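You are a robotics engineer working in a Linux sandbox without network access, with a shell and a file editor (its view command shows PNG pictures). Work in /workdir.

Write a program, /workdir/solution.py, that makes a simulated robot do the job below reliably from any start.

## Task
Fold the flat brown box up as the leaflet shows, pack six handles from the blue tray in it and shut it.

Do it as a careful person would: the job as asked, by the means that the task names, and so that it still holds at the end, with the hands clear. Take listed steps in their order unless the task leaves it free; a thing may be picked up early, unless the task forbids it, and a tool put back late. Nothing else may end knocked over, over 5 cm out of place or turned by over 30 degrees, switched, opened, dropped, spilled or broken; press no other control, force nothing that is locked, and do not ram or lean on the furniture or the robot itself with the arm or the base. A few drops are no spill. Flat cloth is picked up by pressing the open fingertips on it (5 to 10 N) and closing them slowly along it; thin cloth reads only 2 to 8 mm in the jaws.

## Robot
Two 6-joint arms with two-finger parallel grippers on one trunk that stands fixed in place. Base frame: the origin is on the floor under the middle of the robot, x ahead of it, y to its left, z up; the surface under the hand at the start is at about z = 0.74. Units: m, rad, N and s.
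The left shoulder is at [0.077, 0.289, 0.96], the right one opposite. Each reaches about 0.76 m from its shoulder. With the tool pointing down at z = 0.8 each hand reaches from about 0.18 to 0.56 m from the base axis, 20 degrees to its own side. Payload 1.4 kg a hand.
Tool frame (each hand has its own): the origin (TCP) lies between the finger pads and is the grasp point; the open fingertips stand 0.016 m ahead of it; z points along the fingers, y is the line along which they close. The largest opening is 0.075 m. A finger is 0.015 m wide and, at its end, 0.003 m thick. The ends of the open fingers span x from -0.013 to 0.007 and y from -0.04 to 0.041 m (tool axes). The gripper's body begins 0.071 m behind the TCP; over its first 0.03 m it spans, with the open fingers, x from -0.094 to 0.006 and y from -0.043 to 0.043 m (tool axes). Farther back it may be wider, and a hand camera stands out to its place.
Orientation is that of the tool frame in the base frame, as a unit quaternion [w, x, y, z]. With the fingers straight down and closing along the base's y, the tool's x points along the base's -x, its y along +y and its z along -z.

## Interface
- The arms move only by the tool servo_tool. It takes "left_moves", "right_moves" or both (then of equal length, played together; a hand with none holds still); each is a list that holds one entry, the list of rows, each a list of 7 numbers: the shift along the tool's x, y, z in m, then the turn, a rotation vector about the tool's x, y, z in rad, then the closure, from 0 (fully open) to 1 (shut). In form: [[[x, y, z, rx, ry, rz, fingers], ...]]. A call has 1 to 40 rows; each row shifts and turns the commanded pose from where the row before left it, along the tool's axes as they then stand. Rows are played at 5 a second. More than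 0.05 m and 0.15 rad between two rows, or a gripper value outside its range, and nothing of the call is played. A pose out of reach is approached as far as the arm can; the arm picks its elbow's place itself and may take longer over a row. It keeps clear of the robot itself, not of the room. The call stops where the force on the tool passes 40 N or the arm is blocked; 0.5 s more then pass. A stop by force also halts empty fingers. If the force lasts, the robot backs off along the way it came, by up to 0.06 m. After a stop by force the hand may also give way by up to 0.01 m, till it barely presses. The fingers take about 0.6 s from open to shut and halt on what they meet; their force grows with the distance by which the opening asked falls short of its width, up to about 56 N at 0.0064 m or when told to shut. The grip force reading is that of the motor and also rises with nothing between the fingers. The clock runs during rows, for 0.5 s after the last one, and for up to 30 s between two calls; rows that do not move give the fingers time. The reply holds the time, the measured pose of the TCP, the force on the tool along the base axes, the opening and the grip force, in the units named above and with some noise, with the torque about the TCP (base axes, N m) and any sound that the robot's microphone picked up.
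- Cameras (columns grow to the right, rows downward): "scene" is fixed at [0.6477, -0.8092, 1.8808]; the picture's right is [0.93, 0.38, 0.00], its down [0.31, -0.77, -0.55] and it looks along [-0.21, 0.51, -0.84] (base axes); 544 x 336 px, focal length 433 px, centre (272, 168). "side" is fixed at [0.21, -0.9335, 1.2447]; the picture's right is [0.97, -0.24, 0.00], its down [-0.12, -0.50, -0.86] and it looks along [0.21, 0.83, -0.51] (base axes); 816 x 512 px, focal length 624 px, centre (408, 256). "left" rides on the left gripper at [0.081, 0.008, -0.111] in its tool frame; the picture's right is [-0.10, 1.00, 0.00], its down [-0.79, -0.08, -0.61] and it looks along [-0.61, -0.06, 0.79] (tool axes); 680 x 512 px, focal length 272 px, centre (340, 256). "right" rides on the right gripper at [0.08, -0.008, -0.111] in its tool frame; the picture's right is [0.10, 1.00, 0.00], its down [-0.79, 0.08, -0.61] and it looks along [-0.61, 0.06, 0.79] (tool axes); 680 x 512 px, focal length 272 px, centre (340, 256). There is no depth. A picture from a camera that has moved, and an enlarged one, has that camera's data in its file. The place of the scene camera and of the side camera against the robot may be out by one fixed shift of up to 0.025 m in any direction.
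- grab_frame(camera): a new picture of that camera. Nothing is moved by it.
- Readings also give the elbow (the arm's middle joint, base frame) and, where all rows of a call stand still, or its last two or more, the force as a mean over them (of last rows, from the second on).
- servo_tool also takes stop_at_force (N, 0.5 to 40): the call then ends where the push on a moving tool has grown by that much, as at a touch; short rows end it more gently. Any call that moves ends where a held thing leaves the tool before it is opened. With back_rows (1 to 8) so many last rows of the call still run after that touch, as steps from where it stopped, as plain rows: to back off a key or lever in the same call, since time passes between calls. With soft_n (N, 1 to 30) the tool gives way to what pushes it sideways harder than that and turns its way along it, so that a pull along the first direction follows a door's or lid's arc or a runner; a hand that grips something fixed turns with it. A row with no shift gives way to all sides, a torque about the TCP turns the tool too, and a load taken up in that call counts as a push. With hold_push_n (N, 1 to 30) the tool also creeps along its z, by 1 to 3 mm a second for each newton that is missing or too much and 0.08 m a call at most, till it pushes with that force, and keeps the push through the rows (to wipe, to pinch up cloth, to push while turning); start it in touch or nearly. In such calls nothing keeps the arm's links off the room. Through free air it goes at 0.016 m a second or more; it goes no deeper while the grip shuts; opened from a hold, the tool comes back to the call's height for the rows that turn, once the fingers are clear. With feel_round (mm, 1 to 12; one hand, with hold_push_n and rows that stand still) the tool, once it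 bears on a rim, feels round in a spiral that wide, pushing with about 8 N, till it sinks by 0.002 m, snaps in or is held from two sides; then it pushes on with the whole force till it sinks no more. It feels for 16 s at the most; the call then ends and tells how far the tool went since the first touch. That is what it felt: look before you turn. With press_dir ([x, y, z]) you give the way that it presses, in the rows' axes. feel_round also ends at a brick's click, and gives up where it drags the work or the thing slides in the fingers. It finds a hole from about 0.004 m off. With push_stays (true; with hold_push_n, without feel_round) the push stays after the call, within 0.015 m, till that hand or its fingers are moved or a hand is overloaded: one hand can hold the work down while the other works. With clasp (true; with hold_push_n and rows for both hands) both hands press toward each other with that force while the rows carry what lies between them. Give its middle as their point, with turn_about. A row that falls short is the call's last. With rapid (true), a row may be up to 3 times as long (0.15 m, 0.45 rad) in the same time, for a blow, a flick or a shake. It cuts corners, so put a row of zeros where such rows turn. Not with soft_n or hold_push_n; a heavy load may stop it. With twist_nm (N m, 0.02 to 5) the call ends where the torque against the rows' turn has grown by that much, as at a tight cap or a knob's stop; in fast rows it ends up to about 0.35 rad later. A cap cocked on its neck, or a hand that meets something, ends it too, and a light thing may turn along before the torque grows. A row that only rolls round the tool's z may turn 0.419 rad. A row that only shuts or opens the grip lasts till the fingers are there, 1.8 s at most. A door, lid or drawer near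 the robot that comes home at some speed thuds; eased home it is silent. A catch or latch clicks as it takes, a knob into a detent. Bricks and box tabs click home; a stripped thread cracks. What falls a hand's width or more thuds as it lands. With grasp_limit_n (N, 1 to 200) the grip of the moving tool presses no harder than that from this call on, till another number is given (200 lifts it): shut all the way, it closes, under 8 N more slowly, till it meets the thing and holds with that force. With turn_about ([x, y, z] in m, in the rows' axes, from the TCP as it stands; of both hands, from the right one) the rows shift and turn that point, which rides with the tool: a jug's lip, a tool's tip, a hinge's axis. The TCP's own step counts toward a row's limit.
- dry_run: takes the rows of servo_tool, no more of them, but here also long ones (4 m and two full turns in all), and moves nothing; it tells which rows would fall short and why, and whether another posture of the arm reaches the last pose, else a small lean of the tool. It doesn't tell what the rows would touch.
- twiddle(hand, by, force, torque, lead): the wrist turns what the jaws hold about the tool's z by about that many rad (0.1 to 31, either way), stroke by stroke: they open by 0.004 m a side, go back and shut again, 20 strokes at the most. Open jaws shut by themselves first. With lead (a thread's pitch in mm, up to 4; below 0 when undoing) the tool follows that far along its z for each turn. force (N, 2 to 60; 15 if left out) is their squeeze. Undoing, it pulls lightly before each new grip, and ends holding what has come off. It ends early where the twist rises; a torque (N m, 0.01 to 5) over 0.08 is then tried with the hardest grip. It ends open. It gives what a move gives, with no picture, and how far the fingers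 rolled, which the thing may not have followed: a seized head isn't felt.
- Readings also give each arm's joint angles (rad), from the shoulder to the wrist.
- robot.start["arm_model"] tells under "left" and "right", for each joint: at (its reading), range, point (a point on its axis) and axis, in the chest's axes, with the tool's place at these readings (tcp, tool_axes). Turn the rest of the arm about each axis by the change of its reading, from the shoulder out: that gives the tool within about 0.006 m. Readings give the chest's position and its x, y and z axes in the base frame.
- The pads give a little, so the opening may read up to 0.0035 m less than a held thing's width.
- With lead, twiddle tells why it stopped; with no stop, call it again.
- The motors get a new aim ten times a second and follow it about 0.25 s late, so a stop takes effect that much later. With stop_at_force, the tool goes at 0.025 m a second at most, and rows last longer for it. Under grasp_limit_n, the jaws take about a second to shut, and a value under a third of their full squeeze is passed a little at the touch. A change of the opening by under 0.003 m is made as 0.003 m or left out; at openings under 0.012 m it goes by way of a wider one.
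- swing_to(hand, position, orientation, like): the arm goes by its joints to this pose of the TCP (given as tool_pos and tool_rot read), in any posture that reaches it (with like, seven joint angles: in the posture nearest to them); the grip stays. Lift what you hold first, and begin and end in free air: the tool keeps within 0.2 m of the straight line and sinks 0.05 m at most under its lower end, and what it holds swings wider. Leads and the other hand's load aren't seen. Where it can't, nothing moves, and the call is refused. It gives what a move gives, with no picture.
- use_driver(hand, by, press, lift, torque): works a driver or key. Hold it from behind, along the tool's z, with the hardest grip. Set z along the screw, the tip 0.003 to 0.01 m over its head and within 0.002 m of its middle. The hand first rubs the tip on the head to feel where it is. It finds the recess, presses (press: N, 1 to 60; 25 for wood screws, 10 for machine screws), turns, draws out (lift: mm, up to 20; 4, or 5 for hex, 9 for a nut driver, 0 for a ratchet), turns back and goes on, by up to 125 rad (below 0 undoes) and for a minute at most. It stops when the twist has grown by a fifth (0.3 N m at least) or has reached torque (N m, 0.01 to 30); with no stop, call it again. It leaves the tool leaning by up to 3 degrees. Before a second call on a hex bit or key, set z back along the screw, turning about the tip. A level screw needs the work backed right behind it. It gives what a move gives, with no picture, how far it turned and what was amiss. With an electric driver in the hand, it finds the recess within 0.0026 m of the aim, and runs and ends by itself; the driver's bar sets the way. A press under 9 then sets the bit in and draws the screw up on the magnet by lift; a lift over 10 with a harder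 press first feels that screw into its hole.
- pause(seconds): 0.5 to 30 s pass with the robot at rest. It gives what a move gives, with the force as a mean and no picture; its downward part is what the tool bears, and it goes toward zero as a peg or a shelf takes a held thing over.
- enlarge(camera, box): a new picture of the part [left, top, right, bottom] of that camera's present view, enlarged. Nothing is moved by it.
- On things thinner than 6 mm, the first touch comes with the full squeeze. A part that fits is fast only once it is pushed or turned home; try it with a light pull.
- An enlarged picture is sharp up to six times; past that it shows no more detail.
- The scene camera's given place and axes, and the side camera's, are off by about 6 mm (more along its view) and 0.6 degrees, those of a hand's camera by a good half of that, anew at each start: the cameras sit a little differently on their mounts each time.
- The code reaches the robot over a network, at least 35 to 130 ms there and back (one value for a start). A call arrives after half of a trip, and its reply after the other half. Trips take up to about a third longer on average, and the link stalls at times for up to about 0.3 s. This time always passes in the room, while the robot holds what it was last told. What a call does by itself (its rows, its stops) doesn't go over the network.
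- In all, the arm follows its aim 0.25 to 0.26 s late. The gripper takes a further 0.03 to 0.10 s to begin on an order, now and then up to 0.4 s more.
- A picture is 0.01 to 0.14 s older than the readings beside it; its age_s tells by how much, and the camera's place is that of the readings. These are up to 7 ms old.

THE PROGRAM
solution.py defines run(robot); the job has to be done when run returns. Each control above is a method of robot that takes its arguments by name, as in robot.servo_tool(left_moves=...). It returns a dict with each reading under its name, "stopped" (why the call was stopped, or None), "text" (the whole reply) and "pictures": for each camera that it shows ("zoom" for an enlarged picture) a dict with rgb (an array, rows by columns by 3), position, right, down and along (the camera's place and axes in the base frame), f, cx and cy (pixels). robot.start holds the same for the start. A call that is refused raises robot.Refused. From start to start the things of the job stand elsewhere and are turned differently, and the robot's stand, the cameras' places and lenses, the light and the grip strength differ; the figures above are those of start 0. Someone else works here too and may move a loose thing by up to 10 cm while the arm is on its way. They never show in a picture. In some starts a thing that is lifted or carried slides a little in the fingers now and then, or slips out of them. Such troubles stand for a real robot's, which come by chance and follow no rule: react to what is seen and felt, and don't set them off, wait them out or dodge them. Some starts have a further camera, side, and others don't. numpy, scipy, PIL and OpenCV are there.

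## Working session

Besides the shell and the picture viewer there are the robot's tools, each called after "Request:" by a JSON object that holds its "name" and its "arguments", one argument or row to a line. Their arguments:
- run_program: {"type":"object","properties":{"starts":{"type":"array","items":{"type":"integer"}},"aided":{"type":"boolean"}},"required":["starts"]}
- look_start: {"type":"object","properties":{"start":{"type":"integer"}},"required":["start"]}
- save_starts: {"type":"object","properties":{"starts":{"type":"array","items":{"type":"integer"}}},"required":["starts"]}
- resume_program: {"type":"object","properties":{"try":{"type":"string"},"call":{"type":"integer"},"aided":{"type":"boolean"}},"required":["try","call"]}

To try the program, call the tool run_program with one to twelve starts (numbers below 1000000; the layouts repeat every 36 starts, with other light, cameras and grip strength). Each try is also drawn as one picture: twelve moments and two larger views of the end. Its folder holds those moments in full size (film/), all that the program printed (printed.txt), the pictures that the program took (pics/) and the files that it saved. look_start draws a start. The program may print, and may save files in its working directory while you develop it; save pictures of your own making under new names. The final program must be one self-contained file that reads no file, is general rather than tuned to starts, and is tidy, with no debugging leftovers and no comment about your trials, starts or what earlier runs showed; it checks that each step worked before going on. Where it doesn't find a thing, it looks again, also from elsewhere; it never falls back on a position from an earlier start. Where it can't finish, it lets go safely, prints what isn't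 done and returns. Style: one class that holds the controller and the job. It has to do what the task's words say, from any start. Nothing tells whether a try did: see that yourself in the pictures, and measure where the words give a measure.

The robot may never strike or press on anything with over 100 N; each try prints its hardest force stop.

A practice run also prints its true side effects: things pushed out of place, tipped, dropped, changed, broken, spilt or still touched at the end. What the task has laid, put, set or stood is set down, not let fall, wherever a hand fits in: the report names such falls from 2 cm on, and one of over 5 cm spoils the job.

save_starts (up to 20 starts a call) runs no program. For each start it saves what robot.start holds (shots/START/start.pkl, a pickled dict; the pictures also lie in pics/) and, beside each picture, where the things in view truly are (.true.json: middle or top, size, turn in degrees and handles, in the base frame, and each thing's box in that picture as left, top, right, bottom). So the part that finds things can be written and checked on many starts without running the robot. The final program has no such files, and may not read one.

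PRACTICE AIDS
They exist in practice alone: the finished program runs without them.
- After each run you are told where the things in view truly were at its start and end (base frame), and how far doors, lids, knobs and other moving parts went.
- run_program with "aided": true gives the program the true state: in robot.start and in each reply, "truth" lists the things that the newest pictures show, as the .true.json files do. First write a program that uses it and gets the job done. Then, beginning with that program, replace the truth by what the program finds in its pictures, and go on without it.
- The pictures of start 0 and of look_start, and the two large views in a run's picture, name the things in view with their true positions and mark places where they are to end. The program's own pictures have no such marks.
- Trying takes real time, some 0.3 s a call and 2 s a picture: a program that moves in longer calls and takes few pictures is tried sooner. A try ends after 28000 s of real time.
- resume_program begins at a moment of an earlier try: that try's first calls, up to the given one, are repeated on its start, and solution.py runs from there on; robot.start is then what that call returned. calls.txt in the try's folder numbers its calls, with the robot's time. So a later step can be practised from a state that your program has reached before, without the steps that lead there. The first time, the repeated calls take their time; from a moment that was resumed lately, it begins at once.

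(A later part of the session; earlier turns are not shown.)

```bash
cd /workdir; ls; wc -l src/*; cat src/a_geo.py
```

```text
__pycache__
dev
pics
runs
shots
solution.py
src
start0
  162 src/a_geo.py
    2 src/b.sh
  265 src/b_vis.py
  177 src/c_ctl.py
  197 src/d_job.py
   10 src/e1.py
   59 src/e2.py
   59 src/e2_front.py
   20 src/e3.py
   70 src/x_dev.py
 1021 total
"""Folds a flat mailer box, packs the six handles from the blue tray into it and shuts it.

Lengths are in metres and hinge angles in degrees, except where a name or a docstring says millimetres.
The box frame has its origin on the table under the middle of the base, u toward the side wall that is
farther from the robot, v toward the front wall and z up.
"""
import itertools

import cv2
import numpy as np
from scipy.ndimage import map_coordinates
from scipy.spatial.transform import Rotation

A, inv, norm, rad, deg = np.array, np.linalg.inv, np.linalg.norm, np.radians, np.degrees
TABLE = 0.74
UP = A([0, 0, 1.0])


# ---------------------------------------------------------------- geometry

def mm(*values):
    return A(values, float) / 1000


def unit(vector):
    return A(vector, float) / norm(vector)


def rot(vector):
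    return Rotation.from_rotvec(A(vector, float)).as_matrix()


def rotvec(R):
    return Rotation.from_matrix(R).as_rotvec()


def pose(point=(0, 0, 0), R=np.eye(3)):
    T = np.eye(4)
    T[:3, :3], T[:3, 3] = R, point
    return T


def move(T, points):
    return A(points) @ T[:3, :3].T + T[:3, 3]


def turn_about(point, vector):
    R = rot(vector)
    return pose(point - R @ point, R)


def axes(z, x):
    z = unit(z)
    x = unit(A(x, float) - np.dot(x, z) * z)
    return np.c_[x, np.cross(z, x), z]


def raised(T, millimetres):
    return pose(UP * millimetres / 1000) @ T


def difference(T, T0):
    """The shift and the turn that lead from T0 to T, in the axes that both are given in."""
    return np.r_[T[:3, 3] - T0[:3, 3], rotvec(T[:3, :3] @ T0[:3, :3].T)]


def nudged(T, change):
    return pose(T[:3, 3] + change[:3], rot(change[3:]) @ T[:3, :3])


def place_pose(place):
    return pose([place[0], place[1], TABLE], rot(UP * place[2]))


# ---------------------------------------------------------------- the arms

HANDS = ('left', 'right')
SHOULDER = {'left': A([0.06, 0.3, 0.96]), 'right': A([0.06, -0.3, 0.96])}
UPPER_ARM, FOREARM, FOREARM_BEND = 0.264, 0.2523, 0.2405
WRIST_RANGE = A([1.536, 1.536, 2.059])
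STIFFNESS = A([80, 80, 80, 10, 10, 10.0])
TIP = pose([0, 0, 0.016])


def forward(hand, q):
    """The TCP's pose for the six joint angles."""
    out, across = A([np.cos(q[0]), np.sin(q[0]), 0]), A([-np.sin(q[0]), np.cos(q[0]), 0])
    way = lambda pitch: np.sin(pitch) * out + np.cos(pitch) * UP
    link = way(q[1] + q[2] + q[3])
    wrist = SHOULDER[hand] + 0.02 * out + UPPER_ARM * way(q[1]) + FOREARM * way(q[1] + q[2] - FOREARM_BEND) + 0.074 * link
    z = np.cos(q[4]) * link + np.sin(q[4]) * across
    x = rot(z * q[5]) @ np.cross(across, link)
    return pose(wrist + 0.1665 * z + 0.044 * x, np.c_[x, np.cross(z, x), z])


def posture(hand, T):
    """Joint angles for a pose of the TCP, the Jacobian there, the joints' places and the room left to the limits."""
    x, z = T[:3, 0], T[:3, 2]
    wrist = T[:3, 3] - 0.1665 * z - 0.044 * x
    heading = np.arctan2(*(wrist - SHOULDER[hand])[[1, 0]])
    out, across = A([np.cos(heading), np.sin(heading), 0]), A([-np.sin(heading), np.cos(heading), 0])
    way = lambda pitch: np.sin(pitch) * out + np.cos(pitch) * UP
    pitch = np.arctan2(z @ out, z[2]) % (2 * np.pi)
    shoulder, knuckle = SHOULDER[hand] + 0.02 * out, wrist - 0.074 * way(pitch)
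    span = norm(knuckle - shoulder)
    bend = np.arccos(np.clip((span ** 2 - UPPER_ARM ** 2 - FOREARM ** 2) / (2 * UPPER_ARM * FOREARM), -1, 1))
    lift = np.arctan2((knuckle - shoulder) @ out, knuckle[2] - shoulder[2]) - np.arctan2(
        FOREARM * np.sin(bend), UPPER_ARM + FOREARM * np.cos(bend))
    level = np.cross(across, way(pitch))
    q = A([heading, lift, bend + FOREARM_BEND, pitch - lift - bend - FOREARM_BEND, np.arcsin(np.clip(z @ across, -1, 1)),
           np.arctan2(np.cross(level, x) @ z, level @ x)])
    joints = A([SHOULDER[hand], shoulder, shoulder + UPPER_ARM * way(lift), knuckle, wrist, wrist])
    shafts = A([UP, across, across, across, -level, z])
    room = min(*(WRIST_RANGE - abs(q[3:])), 3.05 - q[2], 8 * (UPPER_ARM + FOREARM - span))
    return dict(q=q, J=np.c_[np.cross(shafts, T[:3, 3] - joints), shafts].T, joints=joints, room=room)


# An arm's errors: the offsets of its six joint readings, and a shift of the whole arm.
JOINT_OFFSET = rad([0, -1.7, 2.3, 0, 0, 0])
JOINT_SPREAD = rad([0.5, 0.5, 0.5, 2.5, 2.5, 2.5])
SAG, SAG_LEVER = A([0, 0.09, -0.03, 0.09, 0.09, 0]), A([0, 0.33, 0.2, 0.03, 0, 0])
FINGER_SET = pose(mm(-1.1, -0.3, 0.7))


def sag(T, J):
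    """How far each joint bends under the hand's weight, beyond what is usual."""
    weight = np.r_[-UP, np.cross(UP, T[:3, :3] @ [-0.04, 0, -0.1])]
    return SAG * (J.T @ weight - SAG_LEVER)


def true_tool(hand, reading, errors):
    """Where the TCP is when it is read at this pose."""
    arm = posture(hand, reading)
    return pose(errors[6:]) @ forward(hand, arm['q'] + errors[:6] + sag(reading, arm['J'])) @ FINGER_SET


HAND_BALLS = A([
    (0, 0, 8, 7), (-4, 0, -8, 11), (-8, 0, -28, 17), (-35, 0, -30, 14), (-12, 0, -50, 25), (-45, 0, -50, 22),
    (-78, 0, -52, 17), (-12, 25, -75, 20), (-12, -25, -75, 20), (-45, 25, -75, 20), (-45, -25, -75, 20),
    (-78, 25, -78, 20), (-78, -25, -78, 20), (-44, 0, -110, 34), (-44, 0, -145, 34), (-44, 0, -178, 34),
    (20, 0, -118, 10), (50, 0, -115, 10), (80, 0, -111, 20)]) / 1000


def arm_balls(hand, T):
    """Balls (x, y, z, radius) that cover the hand and its arm."""
    arm = posture(hand, T)
    _, shoulder, elbow, knuckle, wrist, _ = arm['joints']
    shaft, back = arm['J'][3:, 4], np.cross(unit(knuckle - elbow), arm['J'][3:, 3])
    balls = [[*(wrist + 0.05 * shaft), 0.035], [*(knuckle + 0.045 * shaft + 0.02 * unit(wrist - knuckle)), 0.03],
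             [*knuckle, 0.04]]
    balls += [[*(elbow + (knuckle - elbow) * t + back * 0.058 * (1 - t)), 0.035] for t in np.linspace(0, 0.85, 6)]
    balls += [[*(shoulder + (elbow - shoulder) * t), 0.042] for t in np.linspace(0.4, 1, 4)]
    return np.vstack([np.c_[move(T, HAND_BALLS[:, :3]), HAND_BALLS[:, 3]], balls])


def clearance(balls, others):
    return float((norm(balls[:, None, :3] - others[None, :, :3], axis=2) - balls[:, None, 3] - others[None, :, 3]).min())


def body_clearance(balls):
    return 1.0
```

```bash
cd /workdir; cat src/b_vis.py
```

```text
# ---------------------------------------------------------------- the blank

CARD = 0.0028


def blank_panels():
    """The panels of the blank: parent, a point of the crease, the way out from it, outline (mm)."""
    both = lambda half: half + [(-u, v) for u, v in half[::-1]]
    table = {
        'base': (None, (0, 0), 0, both([(86.5, -76.5), (86.5, 76.5)])),
        'front': ('base', (0, 76.5), 90, both([(88, 76.5), (88, 124.7)])),
        'rim': ('front', (0, 124.7), 90, both([(83.3, 124.7), (83, 131.5)])),
        'inner': ('rim', (0, 131.5), 90, both([(83, 131.5), (80.3, 176.5)])),
        'back': ('base', (0, -76.5), -90, both([(86.5, -124.7), (86.5, -76.5)])),
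        'lid': ('back', (0, -124.7), -90, both([(82, -267), (82, -124.7)])),
        'flap': ('lid', (0, -267), -90, both([(64.7, -305), (77, -267)])),
    }
    for name, k in (('far', 1), ('near', -1)):
        flip = lambda points: [(k * u, v) for u, v in points][::k]
        table[name + ' side'] = ('base', (k * 86.5, 0), 90 - 90 * k,
                                 flip([(86.5, -73.1), (134.4, -73.1), (134.4, 73.1), (86.5, 73.1)]))
        table[name + ' front ear'] = (name + ' side', (k * 110, 73.1), 90,
                                      flip([(89.5, 73.1), (132, 73.1), (132, 113), (122, 132), (89.5, 132)]))
        table[name + ' back ear'] = (name + ' side', (k * 110, -73.1), -90,
                                     flip([(89.5, -127), (122, -127), (132, -107), (132, -73.1), (89.5, -73.1)]))
        table[name + ' wing'] = ('lid', (k * 82, -200), 90 - 90 * k,
                                 flip([(82, -258), (121.3, -243), (121.3, -173), (113, -156), (105, -143),
                                       (95, -133), (82, -127.5)]))
    panels = {}
    for name, (parent, point, way, outline) in table.items():
        corners = np.c_[A(outline) / 1000, np.full(len(outline), CARD / 2)]
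        panels[name] = dict(parent=parent, point=A([point[0] / 1000, point[1] / 1000, CARD / 2]), way=rad(way),
                            axis=np.cross(rot(UP * rad(way))[:, 0], UP), corners=corners,
                            chain=(panels[parent]['chain'] + [name]) if parent else [])
    return panels


PANELS = blank_panels()
NAMES = list(PANELS)
HINGES = NAMES[1:]


def edge_samples(step=0.005):
    """Points along every panel's outline and along the slots: place, direction, panel, kind."""
    rows = []
    for k, (name, panel) in enumerate(PANELS.items()):
        creases = [p for n, p in PANELS.items() if p['parent'] and name in (n, p['parent'])]
        lines = [(a, b, None) for a, b in zip(panel['corners'], np.roll(panel['corners'], -1, 0))]
        if name == 'base':
            lines += [(A([u, 0.0698, CARD]), A([u + 0.034, 0.0698, CARD]), SLOT) for u in (-0.064, 0.030)]
        for a, b, kind in lines:
            length = norm(b - a)
            folded = any(max(norm(np.cross(q - p['point'], p['axis'])) for q in (a, b)) < 0.001
                         for p in creases)
            count = int(length / step)
            for t in (np.arange(count) + 0.5) / max(count, 1):
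                point = a + (b - a) * t
                if name == 'inner' and point[1] > 0.176 and 0.03 < abs(point[0]) < 0.064:
                    point = point + [0, 0.0025, 0]
                rows.append([*point, *(b - a) / length, k, kind or (CREASE if folded else CUT)])
    rows = A(rows)
    return rows[:, :3], rows[:, 3:6], rows[:, 6].astype(int), rows[:, 7].astype(int)


CREASE, CUT, SLOT = range(3)
EDGE_POINT, EDGE_WAY, EDGE_PANEL, EDGE_KIND = edge_samples()


def carried_by(hinge):
    return [k for k, name in enumerate(NAMES) if hinge in PANELS[name]['chain']]


def panel_poses(B, angles):
    """For each panel, the map from the flat blank to where it is now."""
    poses = {'base': B}
    for name in HINGES:
        panel = PANELS[name]
        poses[name] = poses[panel['parent']] @ turn_about(panel['point'], panel['axis'] * rad(angles[name]))
    return poses


def card_hits(poses, eye, points):
    """For each panel, how far along the ray from eye to each point it is met (1 is at the point)."""
    hits = np.full((len(NAMES), len(points)), np.inf)
    for k, name in enumerate(NAMES):
        back = inv(poses[name])
        origin = move(back, eye)
        rays = move(back, points) - origin
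        t = (CARD / 2 - origin[2]) / np.where(abs(rays[:, 2]) < 1e-9, 1e-9, rays[:, 2])
        flat = origin[:2] + rays[:, :2] * t[:, None]
        corners = PANELS[name]['corners'][:, :2]
        sides = np.roll(corners, -1, 0) - corners
        inward = np.c_[-sides[:, 1], sides[:, 0]]
        inside = (flat @ inward.T >= np.sum(corners * inward, 1)).all(1) & (t > 0)
        hits[k, inside] = t[inside]
    return hits


def prepare(picture):
    """Adds the colour planes that the searches use."""
    rgb = cv2.GaussianBlur(picture['rgb'].astype(np.float32), (0, 0), 0.8)
    red, green, blue = rgb[..., 0], rgb[..., 1], rgb[..., 2]
    brown = (red - blue > 0.2 * red + 3) & (green > blue)
    return dict(picture, hue=(green - (red + blue) / 2) / np.maximum(red - blue, 8), light=np.log(rgb.mean(2) + 6),
                brown=brown, other=cv2.dilate((~brown).astype(np.uint8), np.ones((5, 5), np.uint8)))


def pixels(view, C, points):
    local = (A(points) - C[:3, 3]) @ C[:3, :3]
    return local[..., :2] / np.maximum(local[..., 2:], 1e-3) * view['f'] + [view['cx'], view['cy']]


def sample(plane, uv, order=1, outside=None):
    extra = dict(mode='nearest') if outside is None else dict(mode='constant', cval=outside)
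    return map_coordinates(plane, [uv[..., 1] - 0.5, uv[..., 0] - 0.5], order=order, **extra)


def visible_edges(view, C, B, angles, only=None):
    """The card's edges that this camera should see: outlines against the table, and cut edges before card."""
    poses = panel_poses(B, angles)
    index = np.arange(len(EDGE_KIND)) if only is None else np.flatnonzero(np.isin(EDGE_PANEL, only))
    T = A([poses[name] for name in NAMES])[EDGE_PANEL[index]]
    point = np.einsum('nij,nj->ni', T[:, :3, :3], EDGE_POINT[index]) + T[:, :3, 3]
    way, normal = np.einsum('nij,nj->ni', T[:, :3, :3], EDGE_WAY[index]), T[:, :3, 2]
    eye = C[:3, 3]
    ray = point - eye
    across = np.cross(way, ray)
    across /= norm(across, axis=1, keepdims=True)
    across *= np.sign(np.sum(across * np.cross(way, normal), 1) + 1e-12)[:, None]
    rim = point + normal * (CARD / 2 * np.sign(np.sum(normal * across, 1)))[:, None]
    distance = norm(ray, axis=1)
    hidden = card_hits(poses, eye, point)
    hidden[EDGE_PANEL[index], np.arange(len(index))] = np.inf
    seen = (hidden.min(0) > 1 - 0.004 / distance) & (ray @ C[:3, 2] > 0.04)
    beyond = np.minimum(*[card_hits(poses, eye, rim + across * gap).min(0) for gap in (0.0012, 0.004)])
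    kind = EDGE_KIND[index]
    outline = np.isinf(beyond) & (kind != SLOT)
    before_card = (kind == SLOT) | ((kind == CUT) & np.isfinite(beyond) & ((beyond - 1) * distance > 0.008))
    point = np.where(outline[:, None], rim, point)
    uv = pixels(view, C, point)
    along = pixels(view, C, point + way * 1e-4) - uv
    scale = norm(along, axis=1) / 1e-4
    along /= scale[:, None] * 1e-4 + 1e-12
    out = np.c_[-along[:, 1], along[:, 0]]
    out *= np.sign(np.sum(out * (pixels(view, C, point + across * 1e-4) - uv), 1))[:, None]
    keep = seen & (outline | before_card) & (sample(view['other'], uv, 0, 1) == 0)
    found = dict(point=point, uv=uv, along=along, out=out, outline=outline, panel=EDGE_PANEL[index],
                 worth=np.clip(scale * 0.005 / 5, 0, 1))
    return {key: value[keep] for key, value in found.items()}, poses


def edge_response(view, edges, reach):
    """How much like the expected edge the picture looks across each one; 1 is a clear edge."""
    offsets = np.arange(-reach - 4, reach + 4.01, 0.5)
    line = edges['uv'][:, None] + offsets[None, :, None] * edges['out'][:, None]
    band = line[None] + A([-2.0, 0, 2.0])[:, None, None, None] * edges['along'][None, :, None]
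    hue, light = sample(view['hue'], band).mean(0), sample(view['light'], band).mean(0)
    run = lambda plane, kernel: cv2.filter2D(plane, -1, A([kernel], np.float32), borderType=cv2.BORDER_REPLICATE)
    step = run(hue, np.r_[np.ones(4), 0, -np.ones(4)] / 4) / 0.05
    dark = np.minimum(run(light, np.r_[np.ones(4) / 4, np.zeros(2), -np.ones(5) / 5, np.zeros(6)]),
                      run(light, np.r_[np.zeros(6), -np.ones(5) / 5, np.zeros(2), np.ones(4) / 4])) / 0.10
    shade = abs(run(light, np.r_[np.ones(4), 0, -np.ones(4)] / 4)) / 0.25
    response = np.where(edges['outline'][:, None], step, np.maximum(dark, np.minimum(shade, 0.9)))
    response[sample(view['other'], line, 0, 1) > 0] = 0
    return offsets[8:-8], response[:, 8:-8]


def edge_score(view, C, B, angles, only=None, reach=2):
    """Evidence for a state of the box: edges found where it puts them count for it, missing ones against."""
    edges, _ = visible_edges(view, C, B, angles, only)
    if not len(edges['uv']):
        return 0.0
    offsets, response = edge_response(view, edges, reach)
    best = (np.clip(response, 0, 1) * (1 - 0.3 * (offsets / reach) ** 2)).max(1)
    return float(np.sum((best - 0.45) * edges['worth']))


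def fit_box(view, camera, state, cover, angles, free, reaches):
    """Fits the state and the free hinges (name: spread in degrees) to one picture.

    The state ends with the box's place; camera gives the camera's pose for a state.
    """
    count = len(state)
    prior = np.r_[state, rad([angles[name] for name in free])]
    known = np.diag(np.r_[np.zeros(count), rad(list(free.values())) ** -2.0])
    known[:count, :count] = inv(cover)
    x, angles = prior.copy(), dict(angles)
    swings = [difference(camera(state + step), camera(state)) / 1e-5 for step in np.eye(count)[:-3] * 1e-5]
    for reach in reaches:
        C, B = camera(x[:count]), place_pose(x[count - 3:count])
        edges, poses = visible_edges(view, C, B, angles)
        if len(edges['uv']) < 10:
            return None
        miss, strength = edge_misses(view, edges, reach)
        P = edges['point']
        pull = np.stack([np.sum((pixels(view, C, P + e) - edges['uv']) * edges['out'], 1) / 1e-5
                         for e in np.eye(3) * 1e-5], 1)
        motions = [-swing[:3] - np.cross(swing[3:], P - C[:3, 3]) for swing in swings]
        motions += [A([1.0, 0, 0]), A([0, 1.0, 0]), np.cross(UP, P - B[:3, 3])]
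        for name in free:
            T, moved = poses[name], np.isin(edges['panel'], carried_by(name))
            motions.append(np.cross(T[:3, :3] @ PANELS[name]['axis'], P - move(T, PANELS[name]['point'])) * moved[:, None])
        J = np.stack([np.sum(pull * motion, 1) for motion in motions], 1)
        trust = (strength > 0.5) * edges['worth'] * np.where(edges['outline'], 1, 0.3) / max(1.5, reach / 2) ** 2
        change = np.zeros(len(x))
        for _ in range(5):
            weight = trust / (1 + ((miss - J @ change) / max(0.8, reach / 4)) ** 2)
            information = J.T @ (J * weight[:, None]) + known
            change = np.linalg.solve(information, J.T @ (weight * miss) + known @ (prior - x))
        x += change
        angles.update(zip(free, deg(x[count:])))
    good, cover = (strength > 0.5) & (abs(miss - J @ change) < 1.5), inv(information)
    return dict(state=x[:count], cover=cover[:count, :count], angles=angles, edges=edges, ok=good,
                doubts=dict(zip(free, deg(np.sqrt(np.diag(cover)[count:])))),
                good=float(np.sum(good * edges['worth'])), share=float(np.average(good, weights=edges['worth'])))


def edge_misses(view, edges, reach):
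    """How far across itself each edge lies from the likeliest edge in the picture, and how clear that one is."""
    offsets, response = edge_response(view, edges, reach)
    rows, last = np.arange(len(response)), len(offsets) - 2
    j = np.clip((np.minimum(response, 1.0) + 0.1 * response - 0.2 * abs(offsets) / reach).argmax(1), 1, last)
    for _ in range(3):
        j = np.clip(j + (response[rows, j + 1] > response[rows, j]) - (response[rows, j - 1] > response[rows, j]), 1, last)
    a, b, c = response[rows, j - 1], response[rows, j], response[rows, j + 1]
    return offsets[j] + np.clip(0.25 * (a - c) / np.minimum(a - 2 * b + c, -1e-6), -0.5, 0.5), b


FINGER = A([[6.3, 23.3, -60], [6.3, 23.4, -50], [6.3, 15.6, -31], [6.3, 7.5, -12], [6.3, 2.6, 15.3], [6.3, 0, 15.3],
            [-5.7, 0, 15.3], [-23.4, 0, -8], [-42.9, 0, -38]]) / 1000


def fit_mount(view, mount, gap):
    """Corrects the camera's place on the hand by the outline of the open fingers."""
    points, ways = [], []
    for k in (1, -1):
        corners = (FINGER + [0, gap / 2, 0]) * [1, k, 1]
        for a, b, count in zip(corners, corners[1:], (1, 5, 5, 8, 2, 4, 6, 6)):
            points += [a + (b - a) * t for t in (np.arange(count) + 0.5) / count]
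            ways += [unit(b - a) * k] * count
    points, ways = A(points), A(ways)
    light = cv2.GaussianBlur(view['rgb'].max(2).astype(np.float32), (0, 0), 0.6)
    shifted = lambda x: pose(mount[:3, 3] + x[:3], mount[:3, :3] @ rot(x[3:]))
    spread, x = np.r_[[0.003] * 3, [0.0045] * 3], np.zeros(6)
    for reach in (20, 14, 10, 6, 4, 3, 3):
        uv = pixels(view, shifted(x), points)
        along = pixels(view, shifted(x), points + ways * 1e-4) - uv
        out = np.c_[-along[:, 1], along[:, 0]] / norm(along, axis=1, keepdims=True)
        offsets = np.arange(-reach, reach + 0.01, 0.25)
        across = lambda shift: sample(light, uv[:, None] + (offsets + shift)[None, :, None] * out[:, None])
        response = across(1) - across(-1)
        miss, clear = offsets[response.argmax(1)], response.max(1) > 12
        J = np.stack([np.sum((pixels(view, shifted(x + e), points) - uv) * out, 1) / 1e-5 for e in np.eye(6) * 1e-5], 1)
        change = np.zeros(6)
        for _ in range(5):
            weight = clear / 0.36 / (1 + ((miss - J @ change) / max(0.4, reach / 6)) ** 2)
            change = np.linalg.solve(J.T @ (J * weight[:, None]) + np.diag(spread ** -2.0), J.T @ (weight * miss) - x / spread ** 2)
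        x += change
    return shifted(x), int(np.sum(clear & (abs(miss - J @ change) < 1)))


def camera_pose(picture):
    return pose(picture['position'], np.c_[picture['right'], picture['down'], picture['along']])
```

```bash
cd /workdir; cat src/c_ctl.py
```

```text
# ---------------------------------------------------------------- the controller and the job

ERRORS = {'left': slice(0, 9), 'right': slice(9, 18)}
PARK = {'left': pose([0.27, 0.27, 0.96], axes(-UP, [-1, 0, 0])), 'right': pose([0.27, -0.33, 0.96], axes(-UP, [-1, 0, 0]))}
LOCAL_SPREAD = np.r_[[0.0008] * 3, [rad(0.35)] * 3]
TRAVEL_HEIGHT = TABLE + 0.11
FULL_WIDTH = 75
PRESS = 19.5


class Unfinished(Exception):
    """A step that could not be done."""


class BoxPacker:
    """Moves the arms, keeps track of the box and does the job step by step."""

    def __init__(self, robot):
        self.robot, self.reading = robot, robot.start
        self.command = {hand: self.measured(hand) for hand in HANDS}
        self.width = {hand: FULL_WIDTH for hand in HANDS}
        self.trim = {hand: np.zeros(6) for hand in HANDS}
        self.local = {hand: np.zeros(6) for hand in HANDS}
        self.angles = {name: 0.0 for name in HINGES}
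        self.mount = {}
        self.state = self.cover = None

    # ------------------------------------------------------------ what is known

    def start_estimate(self, place, spread):
        """Sets up the estimate: each arm's errors, which nearly cancel at the work, and the box's place."""
        self.state, self.cover = np.r_[np.zeros(18), place], np.diag(np.r_[np.zeros(18), spread] ** 2)
        work = pose([place[0], place[1], TABLE + 0.02], axes(-UP, [-1, 0, 0]))
        for hand, part in ERRORS.items():
            site = work if hand == 'right' else pose([0, 0.15, 0]) @ work
            self.state[part][:6] = JOINT_OFFSET
            spread = np.diag(np.r_[JOINT_SPREAD, [0.004 if hand == 'right' else 0.012] * 3])
            spread[6:, :6] = -posture(hand, site)['J'][:3] * JOINT_SPREAD
            self.state[part][6:] = -posture(hand, site)['J'][:3] @ JOINT_OFFSET
            self.cover[part, part] = spread @ spread.T

    @property
    def B(self):
        return place_pose(self.state[-3:])

    def doubt(self, shift, turn):
        """The box may have moved by about so many millimetres and degrees."""
        self.cover[-3:, -3:] += np.diag([shift / 1000, shift / 1000, rad(turn)]) ** 2

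    def measured(self, hand):
        w, x, y, z = self.reading[hand + '_tool_rot']
        return pose(self.reading[hand + '_tool_pos'], Rotation.from_quat([x, y, z, w]).as_matrix())

    def gap(self, hand):
        return self.reading[hand + '_finger_gap'] * 1000

    def tool(self, hand):
        return nudged(true_tool(hand, self.measured(hand), self.state[ERRORS[hand]]), self.local[hand])

    def tip(self, hand):
        """The pose of the point between the fingertips, in the box frame."""
        return inv(self.B) @ self.tool(hand) @ TIP

    # ------------------------------------------------------------ moving

    def aim(self, hand, tip, force=(0, 0, 0), at=None):
        """The command that puts the fingertips at tip and lets them push there, or at another point (box frame)."""
        B, errors = self.B, self.state[ERRORS[hand]]
        T = pose(-errors[6:]) @ nudged(B @ tip @ inv(TIP), -self.local[hand]) @ inv(FINGER_SET)
        arm, force = posture(hand, T), B[:3, :3] @ force
        lever = move(B, tip[:3, 3] if at is None else at) - (B @ tip @ inv(TIP))[:3, 3]
        give = arm['J'].T @ np.r_[force, np.cross(lever, force)] / STIFFNESS
        return forward(hand, arm['q'] - errors[:6] - sag(T, arm['J']) + self.trim[hand] + give)

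    def play(self, hand, path, **options):
        """Plays (command, width in millimetres) pairs, with rows put in between as needed. True if all were played."""
        rows, commands, last = [], [], self.command[hand]
        for target, width in path:
            step = difference(target, last)
            count = int(max(norm(step[:3]) / 0.047, norm(step[3:]) / 0.147)) + 1
            for k in range(1, count + 1):
                commands.append(nudged(last, step * k / count))
                row = difference(inv(([self.command[hand]] + commands)[-2]) @ commands[-1], np.eye(4))
                rows.append([*map(float, row), float(np.clip(1 - width / FULL_WIDTH, 0, 1))])
            last, self.width[hand] = target, width
        for k in range(0, len(rows), 40):
            self.reading = self.robot.servo_tool(**{hand + '_moves': [rows[k:k + 40]]}, **options)
            self.command[hand] = commands[k:k + 40][-1]
            if self.reading['stopped'] or 'out of reach' in self.reading['text']:
                self.command[hand] = self.measured(hand)
                return False
        return True

    def go(self, hand, *commands, width=None, rest=0, **options):
        width = self.width[hand] if width is None else width
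        return self.play(hand, [(T, width) for T in commands + commands[-1:] * rest], **options)

    def grip(self, hand, width, **options):
        return self.go(hand, self.command[hand], width=width, **options)

    def wait(self, seconds):
        self.reading = self.robot.pause(seconds=seconds)

    def travel(self, hand, target, width=None, height=TRAVEL_HEIGHT):
        """Goes through free air to a command: up, across by the joints, and down."""
        here = self.command[hand]
        if norm(difference(self.measured(hand), here)[3:]) > rad(1.5):
            here = self.command[hand] = self.measured(hand)
        lifted = lambda T: raised(T, max(0.0, height - T[2, 3]) * 1000)
        q0, q1 = posture(hand, lifted(here))['q'], posture(hand, lifted(target))['q']
        count = int(max(abs(q1 - q0).max() / 0.11, norm(target[:3, 3] - here[:3, 3]) / 0.04)) + 1
        across = [lifted(forward(hand, q0 + (q1 - q0) * k / count)) for k in range(count + 1)]
        return self.go(hand, *across, target, width=width, rest=1)

    def approach(self, hand, tip, width, height=TRAVEL_HEIGHT):
        self.trim[hand] = np.zeros(6)
        return self.travel(hand, self.aim(hand, tip), width, height)

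    def settle(self, hand, tip):
        """Goes to a pose in free air and takes out what the joints' friction leaves of the way."""
        self.go(hand, self.aim(hand, tip), rest=1)
        for _ in range(2):
            miss = difference(tip, self.tip(hand))
            if norm(miss[:2]) < 0.0012 and abs(miss[2]) < 0.003 and norm(miss[3:]) < rad(0.6):
                break
            wanted = posture(hand, self.aim(hand, tip))['q'] - self.trim[hand]
            self.trim[hand] += np.clip(0.7 * (wanted - posture(hand, self.measured(hand))['q']), -0.05, 0.05)
            self.go(hand, self.aim(hand, tip), rest=1)

    def park(self, hand):
        self.travel(hand, PARK[hand], FULL_WIDTH)

    def choose(self, hand, options, poses, handled=(), cost=lambda option: 0, avoid=()):
        """The option whose fingertip poses (box frame) leave most room to joint limits, card and the other arm."""
        panels = panel_poses(self.B, self.angles)
        card = np.vstack([move(panels[name], EDGE_POINT[EDGE_PANEL == k]) for k, name in enumerate(NAMES)
                          if name not in handled or name == 'base'])
        card = np.c_[card, np.full(len(card), CARD / 2)][card[:, 2] > TABLE + 0.012]
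        other = HANDS[hand == 'left']
        obstacles = np.vstack([card] + [arm_balls(other, T) + [0, 0, 0, 0.012]
                                        for T in [self.measured(other)] + [self.B @ tip for tip in avoid]])
        rated = []
        for option in options:
            tools = [self.B @ tip @ inv(TIP) for tip in poses(option)]
            room = min(posture(hand, T)['room'] for T in tools)
            balls = np.vstack([arm_balls(hand, T) for T in tools])
            free = min(clearance(balls, obstacles), body_clearance(balls))
            rated.append((min(room, 0.25) + min(room - 0.08, 0) * 5 + min(free, 0.008) * 25 - cost(option), room, free, option))
        _, room, free, option = max(rated, key=lambda entry: entry[0])
        self.note('choose', hand, option, 'room %.2f free %.0f' % (room, free * 1000))
        return option

    def note(self, *words):
        pass

    # ------------------------------------------------------------ looking

    def picture(self, hand):
        view = prepare(self.robot.grab_frame(camera=hand)['pictures'][hand])
        if hand not in self.mount:
            self.mount[hand], _ = fit_mount(view, inv(self.measured(hand)) @ camera_pose(view), self.gap(hand) / 1000)
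        return view

    def camera(self, hand, state):
        """The pose of a hand's camera for a state that begins with the tool's passing error."""
        return nudged(true_tool(hand, self.measured(hand), state[6:][ERRORS[hand]]), state[:6]) @ self.mount[hand]

    def fit(self, hand, view, place, angles, free, reaches):
        state, cover = np.r_[np.zeros(6), self.state[:-3], place], np.diag(np.r_[LOCAL_SPREAD ** 2, np.zeros(21)])
        cover[6:, 6:] = self.cover
        return fit_box(view, lambda x: self.camera(hand, x), state, cover, angles, free, reaches)

    def accept(self, hand, found):
        self.local[hand], self.state = found['state'][:6], found['state'][6:]
        self.cover, self.angles = found['cover'][6:, 6:], found['angles']
```

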